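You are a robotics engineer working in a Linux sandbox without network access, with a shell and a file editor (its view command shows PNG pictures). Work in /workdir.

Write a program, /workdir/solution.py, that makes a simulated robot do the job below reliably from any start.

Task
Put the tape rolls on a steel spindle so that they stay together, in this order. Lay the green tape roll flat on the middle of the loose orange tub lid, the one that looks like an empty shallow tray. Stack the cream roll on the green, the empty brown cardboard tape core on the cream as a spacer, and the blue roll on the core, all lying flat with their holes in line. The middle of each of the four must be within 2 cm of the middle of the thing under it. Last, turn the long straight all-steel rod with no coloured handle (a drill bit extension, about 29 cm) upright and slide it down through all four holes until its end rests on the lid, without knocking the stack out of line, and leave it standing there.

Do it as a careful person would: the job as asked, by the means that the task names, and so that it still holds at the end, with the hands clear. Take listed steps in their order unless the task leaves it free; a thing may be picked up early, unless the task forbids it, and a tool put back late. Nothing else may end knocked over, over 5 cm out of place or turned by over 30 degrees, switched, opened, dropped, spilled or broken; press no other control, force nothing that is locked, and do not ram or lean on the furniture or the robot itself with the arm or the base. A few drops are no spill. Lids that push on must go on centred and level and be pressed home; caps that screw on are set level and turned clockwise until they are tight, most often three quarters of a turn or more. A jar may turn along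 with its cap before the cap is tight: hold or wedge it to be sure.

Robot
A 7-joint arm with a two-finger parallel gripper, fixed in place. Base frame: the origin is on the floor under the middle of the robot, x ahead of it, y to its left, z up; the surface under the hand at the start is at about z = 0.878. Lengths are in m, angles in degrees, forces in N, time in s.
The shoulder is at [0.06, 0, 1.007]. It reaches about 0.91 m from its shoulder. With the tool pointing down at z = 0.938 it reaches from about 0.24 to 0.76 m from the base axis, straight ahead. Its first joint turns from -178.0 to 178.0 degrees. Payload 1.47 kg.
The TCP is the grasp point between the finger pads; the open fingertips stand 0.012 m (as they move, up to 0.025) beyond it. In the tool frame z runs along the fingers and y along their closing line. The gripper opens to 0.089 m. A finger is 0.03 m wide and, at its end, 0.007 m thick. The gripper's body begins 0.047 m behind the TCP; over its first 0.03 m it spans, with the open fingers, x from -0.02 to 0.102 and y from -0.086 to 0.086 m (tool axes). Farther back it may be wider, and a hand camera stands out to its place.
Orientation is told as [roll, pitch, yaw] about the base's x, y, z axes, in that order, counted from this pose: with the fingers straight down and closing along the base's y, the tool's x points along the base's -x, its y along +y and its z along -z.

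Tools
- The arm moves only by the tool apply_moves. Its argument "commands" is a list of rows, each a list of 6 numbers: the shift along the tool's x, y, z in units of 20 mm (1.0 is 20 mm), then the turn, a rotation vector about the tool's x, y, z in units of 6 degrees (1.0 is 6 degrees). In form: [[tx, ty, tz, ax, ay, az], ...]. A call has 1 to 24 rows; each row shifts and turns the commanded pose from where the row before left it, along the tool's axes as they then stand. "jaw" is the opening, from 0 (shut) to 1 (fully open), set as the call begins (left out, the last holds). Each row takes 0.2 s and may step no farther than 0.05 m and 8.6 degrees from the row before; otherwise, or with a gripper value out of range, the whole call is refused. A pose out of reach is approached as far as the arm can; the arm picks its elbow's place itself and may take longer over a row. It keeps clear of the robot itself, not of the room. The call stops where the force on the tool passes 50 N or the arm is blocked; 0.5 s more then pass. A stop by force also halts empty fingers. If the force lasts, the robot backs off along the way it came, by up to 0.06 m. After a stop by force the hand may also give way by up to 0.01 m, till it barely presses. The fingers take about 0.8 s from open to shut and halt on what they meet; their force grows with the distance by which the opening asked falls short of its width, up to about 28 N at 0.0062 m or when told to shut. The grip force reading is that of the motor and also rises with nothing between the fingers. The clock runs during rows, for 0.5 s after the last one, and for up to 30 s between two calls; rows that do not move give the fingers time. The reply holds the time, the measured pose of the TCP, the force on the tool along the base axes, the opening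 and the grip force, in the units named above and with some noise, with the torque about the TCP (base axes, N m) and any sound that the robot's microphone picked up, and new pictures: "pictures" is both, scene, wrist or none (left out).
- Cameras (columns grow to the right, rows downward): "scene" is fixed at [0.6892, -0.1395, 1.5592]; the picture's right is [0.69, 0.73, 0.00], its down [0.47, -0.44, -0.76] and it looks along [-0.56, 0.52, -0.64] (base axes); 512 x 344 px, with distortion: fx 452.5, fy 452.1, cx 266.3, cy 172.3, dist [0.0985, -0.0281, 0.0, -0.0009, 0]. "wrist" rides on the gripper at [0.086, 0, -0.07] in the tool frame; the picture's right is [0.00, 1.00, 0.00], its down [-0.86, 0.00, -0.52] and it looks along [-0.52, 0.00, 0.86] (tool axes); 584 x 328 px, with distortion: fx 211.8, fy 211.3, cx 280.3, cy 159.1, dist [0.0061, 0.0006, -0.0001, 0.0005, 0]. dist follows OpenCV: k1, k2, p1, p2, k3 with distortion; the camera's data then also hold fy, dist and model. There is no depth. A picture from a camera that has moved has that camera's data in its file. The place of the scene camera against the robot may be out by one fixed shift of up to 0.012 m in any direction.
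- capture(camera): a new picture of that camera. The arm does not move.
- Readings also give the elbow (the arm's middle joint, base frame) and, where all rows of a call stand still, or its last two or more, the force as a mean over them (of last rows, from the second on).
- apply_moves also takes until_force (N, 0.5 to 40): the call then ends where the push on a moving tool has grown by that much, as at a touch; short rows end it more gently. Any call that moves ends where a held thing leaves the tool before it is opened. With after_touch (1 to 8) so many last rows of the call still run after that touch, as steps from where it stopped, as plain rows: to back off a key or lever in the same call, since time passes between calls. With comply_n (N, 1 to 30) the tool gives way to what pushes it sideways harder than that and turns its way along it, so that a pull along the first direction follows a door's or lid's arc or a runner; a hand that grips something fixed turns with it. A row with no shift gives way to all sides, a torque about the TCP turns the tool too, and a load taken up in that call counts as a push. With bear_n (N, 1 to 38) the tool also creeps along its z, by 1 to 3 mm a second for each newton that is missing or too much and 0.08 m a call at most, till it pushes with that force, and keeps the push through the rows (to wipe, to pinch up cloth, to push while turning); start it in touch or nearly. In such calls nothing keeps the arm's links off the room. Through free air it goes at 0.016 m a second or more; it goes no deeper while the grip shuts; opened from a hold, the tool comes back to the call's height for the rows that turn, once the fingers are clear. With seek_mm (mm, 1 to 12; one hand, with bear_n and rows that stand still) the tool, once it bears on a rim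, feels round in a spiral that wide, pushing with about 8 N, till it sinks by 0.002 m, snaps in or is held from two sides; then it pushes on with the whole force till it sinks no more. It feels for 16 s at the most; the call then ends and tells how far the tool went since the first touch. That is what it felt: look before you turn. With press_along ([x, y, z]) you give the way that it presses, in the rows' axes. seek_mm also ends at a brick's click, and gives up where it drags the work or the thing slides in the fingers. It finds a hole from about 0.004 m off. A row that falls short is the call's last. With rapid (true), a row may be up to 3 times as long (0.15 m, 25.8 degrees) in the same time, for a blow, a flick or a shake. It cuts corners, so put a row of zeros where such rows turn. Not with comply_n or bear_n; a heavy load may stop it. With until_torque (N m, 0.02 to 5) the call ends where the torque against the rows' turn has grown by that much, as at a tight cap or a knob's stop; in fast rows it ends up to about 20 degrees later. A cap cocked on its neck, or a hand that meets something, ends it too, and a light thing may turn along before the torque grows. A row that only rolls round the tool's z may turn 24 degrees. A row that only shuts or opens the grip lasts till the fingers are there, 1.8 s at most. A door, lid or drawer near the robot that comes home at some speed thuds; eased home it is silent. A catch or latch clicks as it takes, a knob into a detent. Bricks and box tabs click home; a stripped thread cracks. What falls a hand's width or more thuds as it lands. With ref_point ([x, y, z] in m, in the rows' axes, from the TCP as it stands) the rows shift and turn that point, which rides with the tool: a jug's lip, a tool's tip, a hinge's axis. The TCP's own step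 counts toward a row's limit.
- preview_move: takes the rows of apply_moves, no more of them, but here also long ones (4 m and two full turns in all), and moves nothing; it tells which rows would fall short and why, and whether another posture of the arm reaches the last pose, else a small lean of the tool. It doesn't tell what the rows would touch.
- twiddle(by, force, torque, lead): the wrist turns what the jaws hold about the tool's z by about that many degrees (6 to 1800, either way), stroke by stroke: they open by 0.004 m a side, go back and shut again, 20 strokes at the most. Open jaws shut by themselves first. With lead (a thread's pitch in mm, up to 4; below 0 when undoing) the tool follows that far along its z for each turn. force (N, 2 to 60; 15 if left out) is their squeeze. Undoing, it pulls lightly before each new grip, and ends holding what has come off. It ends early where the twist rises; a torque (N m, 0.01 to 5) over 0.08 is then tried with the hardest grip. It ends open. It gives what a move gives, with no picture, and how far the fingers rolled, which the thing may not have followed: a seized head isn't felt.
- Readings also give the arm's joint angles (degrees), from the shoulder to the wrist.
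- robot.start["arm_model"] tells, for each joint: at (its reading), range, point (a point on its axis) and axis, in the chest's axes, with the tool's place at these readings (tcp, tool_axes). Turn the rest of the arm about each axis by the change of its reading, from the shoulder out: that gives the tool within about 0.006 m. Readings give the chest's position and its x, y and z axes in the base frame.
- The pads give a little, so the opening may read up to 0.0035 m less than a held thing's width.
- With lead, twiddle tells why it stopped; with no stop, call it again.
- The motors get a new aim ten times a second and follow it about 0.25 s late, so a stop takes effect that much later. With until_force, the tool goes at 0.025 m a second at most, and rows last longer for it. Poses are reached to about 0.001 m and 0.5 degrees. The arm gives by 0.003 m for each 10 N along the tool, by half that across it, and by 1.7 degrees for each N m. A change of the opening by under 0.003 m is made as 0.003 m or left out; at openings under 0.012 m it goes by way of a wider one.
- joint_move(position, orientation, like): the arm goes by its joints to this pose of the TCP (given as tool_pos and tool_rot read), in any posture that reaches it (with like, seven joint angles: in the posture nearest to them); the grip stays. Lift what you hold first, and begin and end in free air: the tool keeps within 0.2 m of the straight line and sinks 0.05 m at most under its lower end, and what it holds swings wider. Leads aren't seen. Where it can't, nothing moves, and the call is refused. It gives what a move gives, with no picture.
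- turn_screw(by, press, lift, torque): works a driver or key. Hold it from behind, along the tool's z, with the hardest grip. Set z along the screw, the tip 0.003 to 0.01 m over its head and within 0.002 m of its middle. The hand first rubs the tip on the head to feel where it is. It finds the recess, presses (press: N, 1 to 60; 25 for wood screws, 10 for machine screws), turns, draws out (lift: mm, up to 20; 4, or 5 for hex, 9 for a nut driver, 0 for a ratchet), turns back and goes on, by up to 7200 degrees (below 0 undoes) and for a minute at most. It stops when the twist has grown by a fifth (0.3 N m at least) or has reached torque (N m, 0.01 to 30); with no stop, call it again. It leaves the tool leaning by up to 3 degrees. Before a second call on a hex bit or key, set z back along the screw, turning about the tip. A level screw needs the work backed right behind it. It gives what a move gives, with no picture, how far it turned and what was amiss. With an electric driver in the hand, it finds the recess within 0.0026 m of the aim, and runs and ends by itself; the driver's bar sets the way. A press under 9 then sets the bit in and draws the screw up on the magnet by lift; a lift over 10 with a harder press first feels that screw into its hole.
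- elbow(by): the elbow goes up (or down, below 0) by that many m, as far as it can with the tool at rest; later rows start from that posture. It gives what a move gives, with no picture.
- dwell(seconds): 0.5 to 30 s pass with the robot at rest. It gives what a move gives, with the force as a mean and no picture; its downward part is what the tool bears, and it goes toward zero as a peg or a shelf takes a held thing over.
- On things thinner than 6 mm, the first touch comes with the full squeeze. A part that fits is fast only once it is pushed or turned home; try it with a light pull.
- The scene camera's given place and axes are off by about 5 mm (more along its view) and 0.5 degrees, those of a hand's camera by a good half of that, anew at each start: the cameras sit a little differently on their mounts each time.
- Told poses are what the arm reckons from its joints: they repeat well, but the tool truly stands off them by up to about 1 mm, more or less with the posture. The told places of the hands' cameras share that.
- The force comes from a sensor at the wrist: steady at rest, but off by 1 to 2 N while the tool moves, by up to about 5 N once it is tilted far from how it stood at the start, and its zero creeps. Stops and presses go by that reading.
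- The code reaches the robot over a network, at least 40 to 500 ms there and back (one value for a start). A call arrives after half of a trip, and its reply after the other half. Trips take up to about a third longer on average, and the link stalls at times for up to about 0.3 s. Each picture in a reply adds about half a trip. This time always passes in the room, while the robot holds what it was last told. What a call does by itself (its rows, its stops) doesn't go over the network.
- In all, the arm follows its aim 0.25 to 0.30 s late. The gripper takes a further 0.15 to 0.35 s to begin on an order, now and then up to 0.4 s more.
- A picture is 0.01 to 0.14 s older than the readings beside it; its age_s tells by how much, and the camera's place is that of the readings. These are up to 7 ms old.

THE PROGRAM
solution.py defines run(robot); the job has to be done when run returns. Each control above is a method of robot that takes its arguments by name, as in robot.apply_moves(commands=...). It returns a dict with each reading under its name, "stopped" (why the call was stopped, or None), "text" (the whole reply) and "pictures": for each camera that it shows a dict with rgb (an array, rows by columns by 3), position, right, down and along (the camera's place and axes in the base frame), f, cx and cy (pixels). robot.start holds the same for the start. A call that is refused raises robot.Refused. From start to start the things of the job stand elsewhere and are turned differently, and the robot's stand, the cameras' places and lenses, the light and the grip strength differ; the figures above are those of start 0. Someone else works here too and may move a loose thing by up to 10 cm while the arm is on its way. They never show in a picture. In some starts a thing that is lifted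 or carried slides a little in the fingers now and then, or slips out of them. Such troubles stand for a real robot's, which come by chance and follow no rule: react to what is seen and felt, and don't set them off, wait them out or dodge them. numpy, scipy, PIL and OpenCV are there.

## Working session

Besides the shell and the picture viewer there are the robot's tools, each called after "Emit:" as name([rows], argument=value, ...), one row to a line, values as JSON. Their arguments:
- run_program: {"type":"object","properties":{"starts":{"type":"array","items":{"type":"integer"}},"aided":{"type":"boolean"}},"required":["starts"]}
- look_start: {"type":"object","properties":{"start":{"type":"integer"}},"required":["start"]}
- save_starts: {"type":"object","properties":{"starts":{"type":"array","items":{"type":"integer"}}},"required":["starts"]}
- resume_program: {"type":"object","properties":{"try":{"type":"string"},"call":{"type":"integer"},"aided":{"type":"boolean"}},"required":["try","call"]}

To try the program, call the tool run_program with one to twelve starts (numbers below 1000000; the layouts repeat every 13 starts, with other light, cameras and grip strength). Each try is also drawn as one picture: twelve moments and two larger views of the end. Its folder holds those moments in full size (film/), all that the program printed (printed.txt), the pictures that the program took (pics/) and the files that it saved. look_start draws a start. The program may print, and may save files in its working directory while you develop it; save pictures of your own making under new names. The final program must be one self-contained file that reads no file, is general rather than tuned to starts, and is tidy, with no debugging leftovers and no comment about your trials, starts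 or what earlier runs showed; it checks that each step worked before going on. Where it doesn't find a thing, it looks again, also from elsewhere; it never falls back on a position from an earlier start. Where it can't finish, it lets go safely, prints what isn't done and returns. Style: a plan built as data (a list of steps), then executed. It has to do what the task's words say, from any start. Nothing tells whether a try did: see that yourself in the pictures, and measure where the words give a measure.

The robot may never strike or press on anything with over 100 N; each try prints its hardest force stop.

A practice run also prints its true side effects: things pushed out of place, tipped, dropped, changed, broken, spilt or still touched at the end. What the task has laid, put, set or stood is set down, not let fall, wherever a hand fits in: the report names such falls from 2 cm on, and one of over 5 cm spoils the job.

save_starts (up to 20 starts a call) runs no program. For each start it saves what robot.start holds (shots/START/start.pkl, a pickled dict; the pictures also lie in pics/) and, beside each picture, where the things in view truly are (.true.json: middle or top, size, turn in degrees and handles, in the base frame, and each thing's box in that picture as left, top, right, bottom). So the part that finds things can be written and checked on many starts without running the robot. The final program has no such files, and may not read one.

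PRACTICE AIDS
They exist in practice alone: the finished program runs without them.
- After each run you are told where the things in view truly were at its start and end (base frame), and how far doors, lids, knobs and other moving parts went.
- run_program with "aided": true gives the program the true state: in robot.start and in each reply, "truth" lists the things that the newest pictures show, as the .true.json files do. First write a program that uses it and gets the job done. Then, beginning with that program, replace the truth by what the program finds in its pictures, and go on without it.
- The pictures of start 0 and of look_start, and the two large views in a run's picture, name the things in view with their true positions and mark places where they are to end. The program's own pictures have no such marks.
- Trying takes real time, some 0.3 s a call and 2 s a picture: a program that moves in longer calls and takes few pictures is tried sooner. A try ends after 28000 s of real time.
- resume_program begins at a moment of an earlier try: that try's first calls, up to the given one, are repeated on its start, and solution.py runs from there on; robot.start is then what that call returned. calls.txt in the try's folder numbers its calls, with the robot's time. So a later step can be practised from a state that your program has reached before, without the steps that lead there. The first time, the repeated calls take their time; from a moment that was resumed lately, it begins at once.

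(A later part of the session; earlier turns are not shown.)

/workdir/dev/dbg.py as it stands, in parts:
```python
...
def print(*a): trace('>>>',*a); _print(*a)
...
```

Emit:
run_program(starts=[3001,3002,3003,3004,3005,3006,3007,3008,3009,3010,3011,3012])

```text
start 3001: the program ran to its end; ended at 307 s after 155 calls; force stops 0; side effects: none; picture: runs/036_start3001/film.png
truly, at the start (base frame, m): tape roll middle [0.396, 0.17, 0.916], turned 45.0 degrees; tub lid middle [0.304, 0.29, 0.903], turned 135.0 degrees; tape roll middle [0.162, 0.34, 0.909], turned -54.0 degrees; spent tape roll middle [0.49, 0.277, 0.916], turned 45.0 degrees; tape roll middle [0.559, 0.431, 0.922], turned 45.0 degrees; drill bit extension middle [0.38, 0.448, 0.904], turned 22.0 degrees; nail set middle [0.64, 0.336, 0.905], turned -17.0 degrees; hose swivel middle [0.682, 0.399, 0.913], turned 25.0 degrees; spray bottle trigger middle [0.758, 0.131, 0.982], turned to -0.0 degrees (shut 0.0, open 24.0); spare cabinet panel middle [0.469, 0.504, 0.888], turned 44.0 degrees; nut driver middle [0.658, 0.495, 0.908], turned 31.0 degrees; sandpaper pack middle [0.642, -0.006, 0.882], turned 43.0 degrees; spray gun extension middle [0.719, 0.507, 0.919], turned 33.0 degrees; water bottle cap middle [0.104, 0.459, 1.095], turned 65.0 degrees; spray bottle middle [0.79, 0.14, 0.887], turned -165.0 degrees
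truly, at the end (base frame, m): tape roll middle [0.304, 0.288, 0.927], turned 93.0 degrees; tub lid middle [0.306, 0.288, 0.903], turned 134.0 degrees; tape roll middle [0.305, 0.287, 0.957], turned -5.0 degrees; spent tape roll middle [0.307, 0.286, 0.987], turned 78.0 degrees; tape roll middle [0.305, 0.285, 1.029], turned 45.0 degrees; drill bit extension middle [0.305, 0.286, 1.046], turned -132.0 degrees; nail set middle [0.64, 0.336, 0.905], turned -17.0 degrees; sandpaper pack middle [0.642, -0.006, 0.882], turned 43.0 degrees; hose swivel middle [0.682, 0.399, 0.913], turned 25.0 degrees; spare cabinet panel middle [0.469, 0.504, 0.888], turned 44.0 degrees; nut driver middle [0.658, 0.495, 0.908], turned 31.0 degrees
truly, parts that move: spray bottle trigger turns from 0 (shut) to 24 (open) degrees: -0 at the start, -0 to -0 on the way, -0 at the end; grey caulking gun trigger turns from 0 (shut) to 26 (open) degrees: -0 at the start, -0 to -0 on the way, -0 at the end
Done.

start 3002: the program ran to its end; ended at 249 s after 135 calls; force stops 0; side effects: none; picture: runs/036_start3002/film.png
truly, at the start (base frame, m): tape roll middle [0.457, 0.107, 0.916], turned 142.0 degrees; tub lid middle [0.339, 0.255, 0.903], turned 135.0 degrees; tape roll middle [0.219, 0.346, 0.909], turned 45.0 degrees; spent tape roll middle [0.525, 0.242, 0.916], turned 45.0 degrees; tape roll middle [0.594, 0.396, 0.922], turned 45.0 degrees; drill bit extension middle [0.415, 0.413, 0.904], turned 22.0 degrees; water bottle middle [0.14, 0.423, 0.992], turned 65.0 degrees
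truly, at the end (base frame, m): tape roll middle [0.34, 0.253, 0.927], turned 166.0 degrees; tub lid middle [0.34, 0.255, 0.903], turned 135.0 degrees; tape roll middle [0.343, 0.253, 0.957], turned 52.0 degrees; spent tape roll middle [0.345, 0.255, 0.987], turned 80.0 degrees; tape roll middle [0.345, 0.255, 1.029], turned 45.0 degrees; drill bit extension middle [0.349, 0.255, 1.046], turned -138.0 degrees; nail set middle [0.675, 0.3, 0.905], turned -17.0 degrees; sandpaper pack middle [0.677, -0.041, 0.882], turned 43.0 degrees; spray bottle trigger middle [0.793, 0.096, 0.982], turned to -0.0 degrees (shut 0.0, open 24.0); hose swivel middle [0.718, 0.364, 0.913], turned 25.0 degrees; spare cabinet panel middle [0.504, 0.469, 0.888], turned 44.0 degrees
truly, parts that move: spray bottle trigger turns from 0 (shut) to 24 (open) degrees: -0 at the start, -0 to -0 on the way, -0 at the end
Done.

start 3003: the program ran to its end; ended at 290 s after 154 calls; force stops 0; side effects: none; picture: runs/036_start3003/film.png
truly, at the start (base frame, m): tape roll middle [0.325, 0.17, 0.916], turned 45.0 degrees; tub lid middle [0.233, 0.29, 0.903], turned 135.0 degrees; tape roll middle [0.123, 0.369, 0.909], turned 53.0 degrees; spent tape roll middle [0.419, 0.277, 0.916], turned 45.0 degrees; tape roll middle [0.488, 0.431, 0.922], turned 45.0 degrees; drill bit extension middle [0.309, 0.448, 0.904], turned 22.0 degrees; sandpaper pack middle [0.571, -0.006, 0.882], turned 43.0 degrees; spray bottle trigger middle [0.687, 0.131, 0.982], turned to -0.0 degrees (shut 0.0, open 24.0); nail set middle [0.569, 0.336, 0.905], turned -17.0 degrees; water bottle cap middle [0.033, 0.459, 1.095], turned 65.0 degrees
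truly, at the end (base frame, m): tape roll middle [0.235, 0.286, 0.927], turned 87.0 degrees; tub lid middle [0.236, 0.287, 0.903], turned 133.0 degrees; tape roll middle [0.237, 0.286, 0.957], turned 85.0 degrees; spent tape roll middle [0.238, 0.285, 0.987], turned 79.0 degrees; tape roll middle [0.239, 0.281, 1.029], turned 3.0 degrees; drill bit extension middle [0.237, 0.283, 1.046], turned -138.0 degrees; nail set middle [0.569, 0.336, 0.905], turned -17.0 degrees; spray bottle trigger middle [0.687, 0.131, 0.982], turned to -0.0 degrees (shut 0.0, open 24.0); sandpaper pack middle [0.571, -0.006, 0.882], turned 43.0 degrees; hose swivel middle [0.612, 0.4, 0.913], turned 25.0 degrees; spare cabinet panel middle [0.398, 0.504, 0.888], turned 44.0 degrees; nut driver middle [0.587, 0.495, 0.908], turned 31.0 degrees; spray bottle middle [0.72, 0.14, 0.887], turned -165.0 degrees
truly, parts that move: spray bottle trigger turns from 0 (shut) to 24 (open) degrees: -0 at the start, -0 to -0 on the way, -0 at the end
Done.

start 3004: the program ran to its end; ended at 279 s after 136 calls; force stops 0; side effects: none; picture: runs/036_start3004/film.png
truly, at the start (base frame, m): tape roll middle [0.361, 0.205, 0.916], turned 45.0 degrees; tub lid middle [0.269, 0.325, 0.903], turned 135.0 degrees; tape roll middle [0.188, 0.44, 0.909], turned -140.0 degrees; spent tape roll middle [0.454, 0.313, 0.916], turned 45.0 degrees; tape roll middle [0.523, 0.467, 0.922], turned 45.0 degrees; drill bit extension middle [0.344, 0.484, 0.904], turned 22.0 degrees; nail set middle [0.605, 0.371, 0.905], turned -17.0 degrees; spray bottle trigger middle [0.722, 0.167, 0.982], turned to -0.0 degrees (shut 0.0, open 24.0); hose swivel middle [0.647, 0.435, 0.913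], turned 25.0 degrees; sandpaper pack middle [0.607, 0.03, 0.882], turned 43.0 degrees; spare cabinet panel middle [0.433, 0.54, 0.888], turned 44.0 degrees; nut driver middle [0.622, 0.53, 0.908], turned 31.0 degrees
truly, at the end (base frame, m): tape roll middle [0.27, 0.325, 0.927], turned 73.0 degrees; tub lid middle [0.269, 0.326, 0.903], turned 135.0 degrees; tape roll middle [0.273, 0.326, 0.957], turned 164.0 degrees; spent tape roll middle [0.272, 0.327, 0.987], turned 60.0 degrees; tape roll middle [0.27, 0.326, 1.029], turned 58.0 degrees; drill bit extension middle [0.268, 0.329, 1.046], turned -138.0 degrees; nail set middle [0.605, 0.371, 0.905], turned -17.0 degrees; spray bottle trigger middle [0.722, 0.167, 0.982], turned to -0.0 degrees (shut 0.0, open 24.0); sandpaper pack middle [0.607, 0.03, 0.882], turned 43.0 degrees; hose swivel middle [0.647, 0.435, 0.913], turned 25.0 degrees; spare cabinet panel middle [0.433, 0.54, 0.888], turned 44.0 degrees; nut driver middle [0.622, 0.53, 0.908], turned 31.0 degrees; spray bottle middle [0.755, 0.175, 0.887], turned -165.0 degrees; water bottle cap middle [0.069, 0.494, 1.095], turned 65.0 degrees
truly, parts that move: spray bottle trigger turns from 0 (shut) to 24 (open) degrees: -0 at the start, -0 to -0 on the way, -0 at the end
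Done.

start 3005: the program ran to its end; ended at 279 s after 135 calls; force stops 0; side effects: none; picture: runs/036_start3005/film.png
truly, at the start (base frame, m): tape roll middle [0.431, 0.205, 0.916], turned 45.0 degrees; tub lid middle [0.304, 0.28, 0.903], turned 136.0 degrees; tape roll middle [0.219, 0.417, 0.909], turned 45.0 degrees; spent tape roll middle [0.525, 0.313, 0.916], turned 45.0 degrees; tape roll middle [0.594, 0.467, 0.922], turned 45.0 degrees; drill bit extension middle [0.415, 0.484, 0.904], turned 22.0 degrees; nail set middle [0.675, 0.371, 0.905], turned -17.0 degrees; sandpaper pack middle [0.677, 0.03, 0.882], turned 43.0 degrees; spray bottle trigger middle [0.793, 0.167, 0.982], turned to -0.0 degrees (shut 0.0, open 24.0); hose swivel middle [0.718, 0.435, 0.913], turned 25.0 degrees; spare cabinet panel middle [0.504, 0.539, 0.888], turned 44.0 degrees; water bottle cap middle [0.14, 0.494, 1.095], turned 65.0 degrees
truly, at the end (base frame, m): tape roll middle [0.306, 0.282, 0.927], turned -169.0 degrees; tub lid middle [0.304, 0.281, 0.903], turned 136.0 degrees; tape roll middle [0.308, 0.281, 0.957], turned 21.0 degrees; spent tape roll middle [0.309, 0.281, 0.987], turned 56.0 degrees; tape roll middle [0.309, 0.281, 1.029], turned 44.0 degrees; drill bit extension middle [0.311, 0.279, 1.046], turned -132.0 degrees; sandpaper pack middle [0.677, 0.03, 0.882], turned 43.0 degrees; nail set middle [0.675, 0.371, 0.905], turned -17.0 degrees; spray bottle trigger middle [0.793, 0.167, 0.982], turned to -0.0 degrees (shut 0.0, open 24.0); hose swivel middle [0.718, 0.435, 0.913], turned 25.0 degrees; spare cabinet panel middle [0.504, 0.539, 0.888], turned 44.0 degrees
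truly, parts that move: spray bottle trigger turns from 0 (shut) to 24 (open) degrees: -0 at the start, -0 to -0 on the way, -0 at the end
Done.

start 3006: the program ran to its end; ended at 241 s after 135 calls; force stops 0; side effects: none; picture: runs/036_start3006/film.png
truly, at the start (base frame, m): tape roll middle [0.396, 0.24, 0.916], turned 45.0 degrees; tub lid middle [0.304, 0.361, 0.903], turned 135.0 degrees; tape roll middle [0.17, 0.413, 0.909], turned 138.0 degrees; spent tape roll middle [0.49, 0.348, 0.916], turned 45.0 degrees; tape roll middle [0.559, 0.502, 0.922], turned 45.0 degrees; drill bit extension middle [0.379, 0.519, 0.904], turned 22.0 degrees
truly, at the end (base frame, m): tape roll middle [0.304, 0.359, 0.927], turned 56.0 degrees; tub lid middle [0.304, 0.361, 0.903], turned 135.0 degrees; tape roll middle [0.307, 0.358, 0.957], turned -156.0 degrees; spent tape roll middle [0.308, 0.359, 0.987], turned 52.0 degrees; tape roll middle [0.307, 0.358, 1.029], turned 56.0 degrees; drill bit extension middle [0.306, 0.358, 1.046], turned -125.0 degrees; nail set middle [0.64, 0.407, 0.905], turned -17.0 degrees; sandpaper pack middle [0.642, 0.065, 0.882], turned 43.0 degrees; hose swivel middle [0.682, 0.47, 0.913], turned 25.0 degrees; spare cabinet panel middle [0.469, 0.575, 0.888], turned 44.0 degrees; nut driver middle [0.658, 0.566, 0.908], turned 31.0 degrees; water bottle cap middle [0.104, 0.53, 1.095], turned 65.0 degrees
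truly, parts that move: spray bottle trigger turns from 0 (shut) to 24 (open) degrees: -0 at the start, -0 to -0 on the way, -0 at the end
Done.

start 3007: the program ran to its end; ended at 272 s after 135 calls; force stops 0; side effects: none; picture: runs/036_start3007/film.png
truly, at the start (base frame, m): tape roll middle [0.431, 0.205, 0.916], turned 45.0 degrees; tub lid middle [0.339, 0.325, 0.903], turned 135.0 degrees; tape roll middle [0.219, 0.417, 0.909], turned 45.0 degrees; spent tape roll middle [0.542, 0.29, 0.916], turned -37.0 degrees; tape roll middle [0.594, 0.467, 0.922], turned 45.0 degrees; drill bit extension middle [0.415, 0.484, 0.904], turned 22.0 degrees; sandpaper pack middle [0.677, 0.03, 0.882], turned 43.0 degrees
truly, at the end (base frame, m): tape roll middle [0.34, 0.324, 0.927], turned 55.0 degrees; tub lid middle [0.34, 0.326, 0.903], turned 135.0 degrees; tape roll middle [0.342, 0.323, 0.957], turned 53.0 degrees; spent tape roll middle [0.344, 0.323, 0.987], turned -2.0 degrees; tape roll middle [0.345, 0.321, 1.029], turned 45.0 degrees; drill bit extension middle [0.343, 0.322, 1.046], turned -132.0 degrees; nail set middle [0.675, 0.371, 0.905], turned -17.0 degrees; spray bottle trigger middle [0.793, 0.167, 0.982], turned to -0.0 degrees (shut 0.0, open 24.0); sandpaper pack middle [0.677, 0.03, 0.882], turned 43.0 degrees; hose swivel middle [0.718, 0.435, 0.913], turned 25.0 degrees; spare cabinet panel middle [0.504, 0.539, 0.888], turned 44.0 degrees; nut driver middle [0.693, 0.53, 0.908], turned 31.0 degrees; water bottle cap middle [0.14, 0.494, 1.095], turned 65.0 degrees
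truly, parts that move: spray bottle trigger turns from 0 (shut) to 24 (open) degrees: -0 at the start, -0 to -0 on the way, -0 at the end
Done.

start 3008: the program ran to its end; ended at 280 s after 140 calls; force stops 0; side effects: none; picture: runs/036_start3008/film.png
truly, at the start (base frame, m): tape roll middle [0.431, 0.205, 0.916], turned 45.0 degrees; tub lid middle [0.339, 0.325, 0.903], turned 135.0 degrees; tape roll middle [0.219, 0.417, 0.909], turned 45.0 degrees; spent tape roll middle [0.56, 0.29, 0.916], turned -151.0 degrees; tape roll middle [0.594, 0.467, 0.922], turned 45.0 degrees; drill bit extension middle [0.415, 0.484, 0.904], turned 22.0 degrees; water bottle cap middle [0.14, 0.494, 1.095], turned 65.0 degrees; water bottle middle [0.14, 0.494, 0.992], turned 65.0 degrees
truly, at the end (base frame, m): tape roll middle [0.34, 0.324, 0.927], turned 53.0 degrees; tub lid middle [0.34, 0.326, 0.903], turned 135.0 degrees; tape roll middle [0.341, 0.322, 0.957], turned 52.0 degrees; spent tape roll middle [0.344, 0.323, 0.987], turned -140.0 degrees; tape roll middle [0.344, 0.321, 1.029], turned 44.0 degrees; drill bit extension middle [0.344, 0.322, 1.046], turned -132.0 degrees; nail set middle [0.675, 0.371, 0.905], turned -17.0 degrees; hose swivel middle [0.718, 0.435, 0.913], turned 25.0 degrees; spare cabinet panel middle [0.504, 0.539, 0.888], turned 44.0 degrees; nut driver middle [0.693, 0.53, 0.908], turned 31.0 degrees; water bottle cap middle [0.14, 0.494, 1.095], turned 65.0 degrees
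truly, parts that move: spray bottle trigger turns from 0 (shut) to 24 (open) degrees: -0 at the start, -0 to -0 on the way, -0 at the end; grey caulking gun trigger turns from 0 (shut) to 26 (open) degrees: -0 at the start, -0 to -0 on the way, -0 at the end
stack the core on the cream roll: the core is not where it was
Done.

start 3009: the program ran to its end; ended at 287 s after 135 calls; force stops 0; side effects: none; picture: runs/036_start3009/film.png
truly, at the start (base frame, m): tape roll middle [0.396, 0.17, 0.916], turned 45.0 degrees; tub lid middle [0.304, 0.29, 0.903], turned 135.0 degrees; tape roll middle [0.155, 0.339, 0.909], turned 46.0 degrees; spent tape roll middle [0.49, 0.277, 0.916], turned 45.0 degrees; tape roll middle [0.559, 0.431, 0.922], turned 45.0 degrees; drill bit extension middle [0.38, 0.448, 0.904], turned 22.0 degrees; water bottle cap middle [0.104, 0.459, 1.095], turned 65.0 degrees; water bottle middle [0.104, 0.458, 0.992], turned 65.0 degrees; small mixing paddle middle [0.189, 0.542, 0.909], turned -39.0 degrees; half sandpaper sheet middle [0.046, 0.64, 0.975], its own corners [[0.047, 0.533, 0.975], [0.149, 0.669, 0.975], [0.045, 0.747, 0.976], [-0.057, 0.611, 0.975]], 100% lying open; patch compound tub middle [0.053, 0.647, 0.926], turned 49.0 degrees; spare cabinet panel middle [0.469, 0.504, 0.888], turned 44.0 degrees
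truly, at the end (base frame, m): tape roll middle [0.306, 0.29, 0.927], turned 88.0 degrees; tub lid middle [0.305, 0.291, 0.903], turned 135.0 degrees; tape roll middle [0.308, 0.29, 0.957], turned 97.0 degrees; spent tape roll middle [0.311, 0.291, 0.987], turned 54.0 degrees; tape roll middle [0.311, 0.292, 1.029], turned 57.0 degrees; drill bit extension middle [0.313, 0.294, 1.046], turned -132.0 degrees; nail set middle [0.64, 0.336, 0.905], turned -17.0 degrees; sandpaper pack middle [0.642, -0.006, 0.882], turned 43.0 degrees; hose swivel middle [0.682, 0.399, 0.913], turned 25.0 degrees; spare cabinet panel middle [0.469, 0.504, 0.888], turned 44.0 degrees; nut driver middle [0.658, 0.495, 0.908], turned 31.0 degrees; water bottle cap middle [0.104, 0.459, 1.095], turned 65.0 degrees
Done.

start 3010: the program ran to its end; ended at 242 s after 134 calls; force stops 0; side effects: none; picture: runs/036_start3010/film.png
truly, at the start (base frame, m): tape roll middle [0.396, 0.099, 0.916], turned 45.0 degrees; tub lid middle [0.304, 0.219, 0.903], turned 135.0 degrees; tape roll middle [0.206, 0.317, 0.909], turned -133.0 degrees; spent tape roll middle [0.49, 0.207, 0.916], turned 45.0 degrees; tape roll middle [0.559, 0.361, 0.922], turned 45.0 degrees; drill bit extension middle [0.38, 0.378, 0.904], turned 22.0 degrees; sandpaper pack middle [0.642, -0.077, 0.882], turned 43.0 degrees; spray bottle trigger middle [0.758, 0.06, 0.982], turned to -0.0 degrees (shut 0.0, open 24.0)
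truly, at the end (base frame, m): tape roll middle [0.304, 0.217, 0.927], turned 66.0 degrees; tub lid middle [0.304, 0.219, 0.903], turned 135.0 degrees; tape roll middle [0.306, 0.216, 0.957], turned -113.0 degrees; spent tape roll middle [0.308, 0.216, 0.987], turned 56.0 degrees; tape roll middle [0.309, 0.214, 1.029], turned 16.0 degrees; drill bit extension middle [0.308, 0.217, 1.046], turned -140.0 degrees; nail set middle [0.64, 0.265, 0.905], turned -17.0 degrees; sandpaper pack middle [0.642, -0.077, 0.882], turned 43.0 degrees; spray bottle trigger middle [0.758, 0.06, 0.982], turned to -0.0 degrees (shut 0.0, open 24.0); hose swivel middle [0.682, 0.329, 0.913], turned 25.0 degrees; spare cabinet panel middle [0.469, 0.433, 0.888], turned 44.0 degrees; water bottle cap middle [0.104, 0.388, 1.095], turned 65.0 degrees
truly, parts that move: spray bottle trigger turns from 0 (shut) to 24 (open) degrees: -0 at the start, -0 to -0 on the way, -0 at the end
Done.

start 3011: the program ran to its end; ended at 248 s after 136 calls; force stops 0; side effects: none; picture: runs/036_start3011/film.png
truly, at the start (base frame, m): tape roll middle [0.325, 0.17, 0.916], turned 45.0 degrees; tub lid middle [0.191, 0.272, 0.903], turned 131.0 degrees; tape roll middle [0.113, 0.382, 0.909], turned 45.0 degrees; spent tape roll middle [0.419, 0.277, 0.916], turned 45.0 degrees; tape roll middle [0.488, 0.431, 0.922], turned 45.0 degrees; drill bit extension middle [0.309, 0.448, 0.904], turned 22.0 degrees; nail set middle [0.569, 0.336, 0.905], turned -17.0 degrees; spray bottle trigger middle [0.687, 0.131, 0.982], turned to -0.0 degrees (shut 0.0, open 24.0); hose swivel middle [0.612, 0.4, 0.913], turned 25.0 degrees; spare cabinet panel middle [0.398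, 0.504, 0.888], turned 44.0 degrees; water bottle cap middle [0.033, 0.459, 1.095], turned 65.0 degrees; nut driver middle [0.587, 0.495, 0.908], turned 31.0 degrees
truly, at the end (base frame, m): tape roll middle [0.191, 0.27, 0.927], turned 56.0 degrees; tub lid middle [0.191, 0.272, 0.903], turned 131.0 degrees; tape roll middle [0.19, 0.269, 0.957], turned 33.0 degrees; spent tape roll middle [0.192, 0.27, 0.987], turned 158.0 degrees; tape roll middle [0.193, 0.268, 1.029], turned -1.0 degrees; drill bit extension middle [0.193, 0.27, 1.046], turned -131.0 degrees; nail set middle [0.569, 0.336, 0.905], turned -17.0 degrees; spray bottle trigger middle [0.687, 0.131, 0.982], turned to -0.0 degrees (shut 0.0, open 24.0); sandpaper pack middle [0.571, -0.006, 0.882], turned 43.0 degrees; spare cabinet panel middle [0.398, 0.504, 0.888], turned 44.0 degrees; water bottle cap middle [0.033, 0.459, 1.095], turned 65.0 degrees; water bottle middle [0.034, 0.459, 0.992], turned 65.0 degrees
truly, parts that move: spray bottle trigger turns from 0 (shut) to 24 (open) degrees: -0 at the start, -0 to -0 on the way, -0 at the end
Done.

start 3012: the program ran to its end; ended at 290 s after 135 calls; force stops 0; side effects: none; picture: runs/036_start3012/film.png
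truly, at the start (base frame, m): tape roll middle [0.325, 0.17, 0.916], turned 45.0 degrees; tub lid middle [0.204, 0.272, 0.903], turned -34.0 degrees; tape roll middle [0.113, 0.382, 0.909], turned 45.0 degrees; spent tape roll middle [0.419, 0.277, 0.916], turned 45.0 degrees; tape roll middle [0.488, 0.431, 0.922], turned 45.0 degrees; drill bit extension middle [0.309, 0.448, 0.904], turned 22.0 degrees; water bottle cap middle [0.033, 0.459, 1.095], turned 65.0 degrees; water bottle middle [0.034, 0.458, 0.992], turned 65.0 degrees; small mixing paddle middle [0.119, 0.542, 0.909], turned -39.0 degrees; spare cabinet panel middle [0.398, 0.504, 0.888], turned 44.0 degrees; nail set middle [0.569, 0.336, 0.905], turned -17.0 degrees; half sandpaper sheet middle [-0.025, 0.64, 0.975], its own corners [[-0.024, 0.533, 0.975], [0.078, 0.669, 0.975], [-0.025, 0.747, 0.976], [-0.128, 0.611, 0.975]], 100% lying open
truly, at the end (base frame, m): tape roll middle [0.204, 0.272, 0.927], turned 67.0 degrees; tub lid middle [0.204, 0.272, 0.903], turned -34.0 degrees; tape roll middle [0.204, 0.27, 0.957], turned 33.0 degrees; spent tape roll middle [0.206, 0.27, 0.987], turned 67.0 degrees; tape roll middle [0.207, 0.269, 1.029], turned 56.0 degrees; drill bit extension middle [0.209, 0.269, 1.046], turned -134.0 degrees; nail set middle [0.569, 0.336, 0.905], turned -17.0 degrees; spray bottle trigger middle [0.687, 0.131, 0.982], turned to -0.0 degrees (shut 0.0, open 24.0); sandpaper pack middle [0.571, -0.006, 0.882], turned 43.0 degrees; hose swivel middle [0.612, 0.399, 0.913], turned 25.0 degrees; spare cabinet panel middle [0.398, 0.504, 0.888], turned 44.0 degrees; nut driver middle [0.587, 0.495, 0.908], turned 31.0 degrees; water bottle cap middle [0.033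, 0.459, 1.095], turned 65.0 degrees
truly, parts that move: spray bottle trigger turns from 0 (shut) to 24 (open) degrees: -0 at the start, -0 to -0 on the way, -0 at the end
Done.
```

```bash
cd /workdir && md5sum solution.py dev/final_v2.py && python3 -c "import ast;ast.parse(open('solution.py').read());print('parses')" && grep -nE "open\(|pickle|np\.load|imread|imwrite|truth" solution.py; ls -d runs/036_* | head -20
```

```text
3eaa3f9a0f221eab39dcd64b134824bf  solution.py
3eaa3f9a0f221eab39dcd64b134824bf  dev/final_v2.py
parses
runs/036_start3001
runs/036_start3002
runs/036_start3003
runs/036_start3004
runs/036_start3005
runs/036_start3006
runs/036_start3007
runs/036_start3008
runs/036_start3009
runs/036_start3010
runs/036_start3011
runs/036_start3012
```

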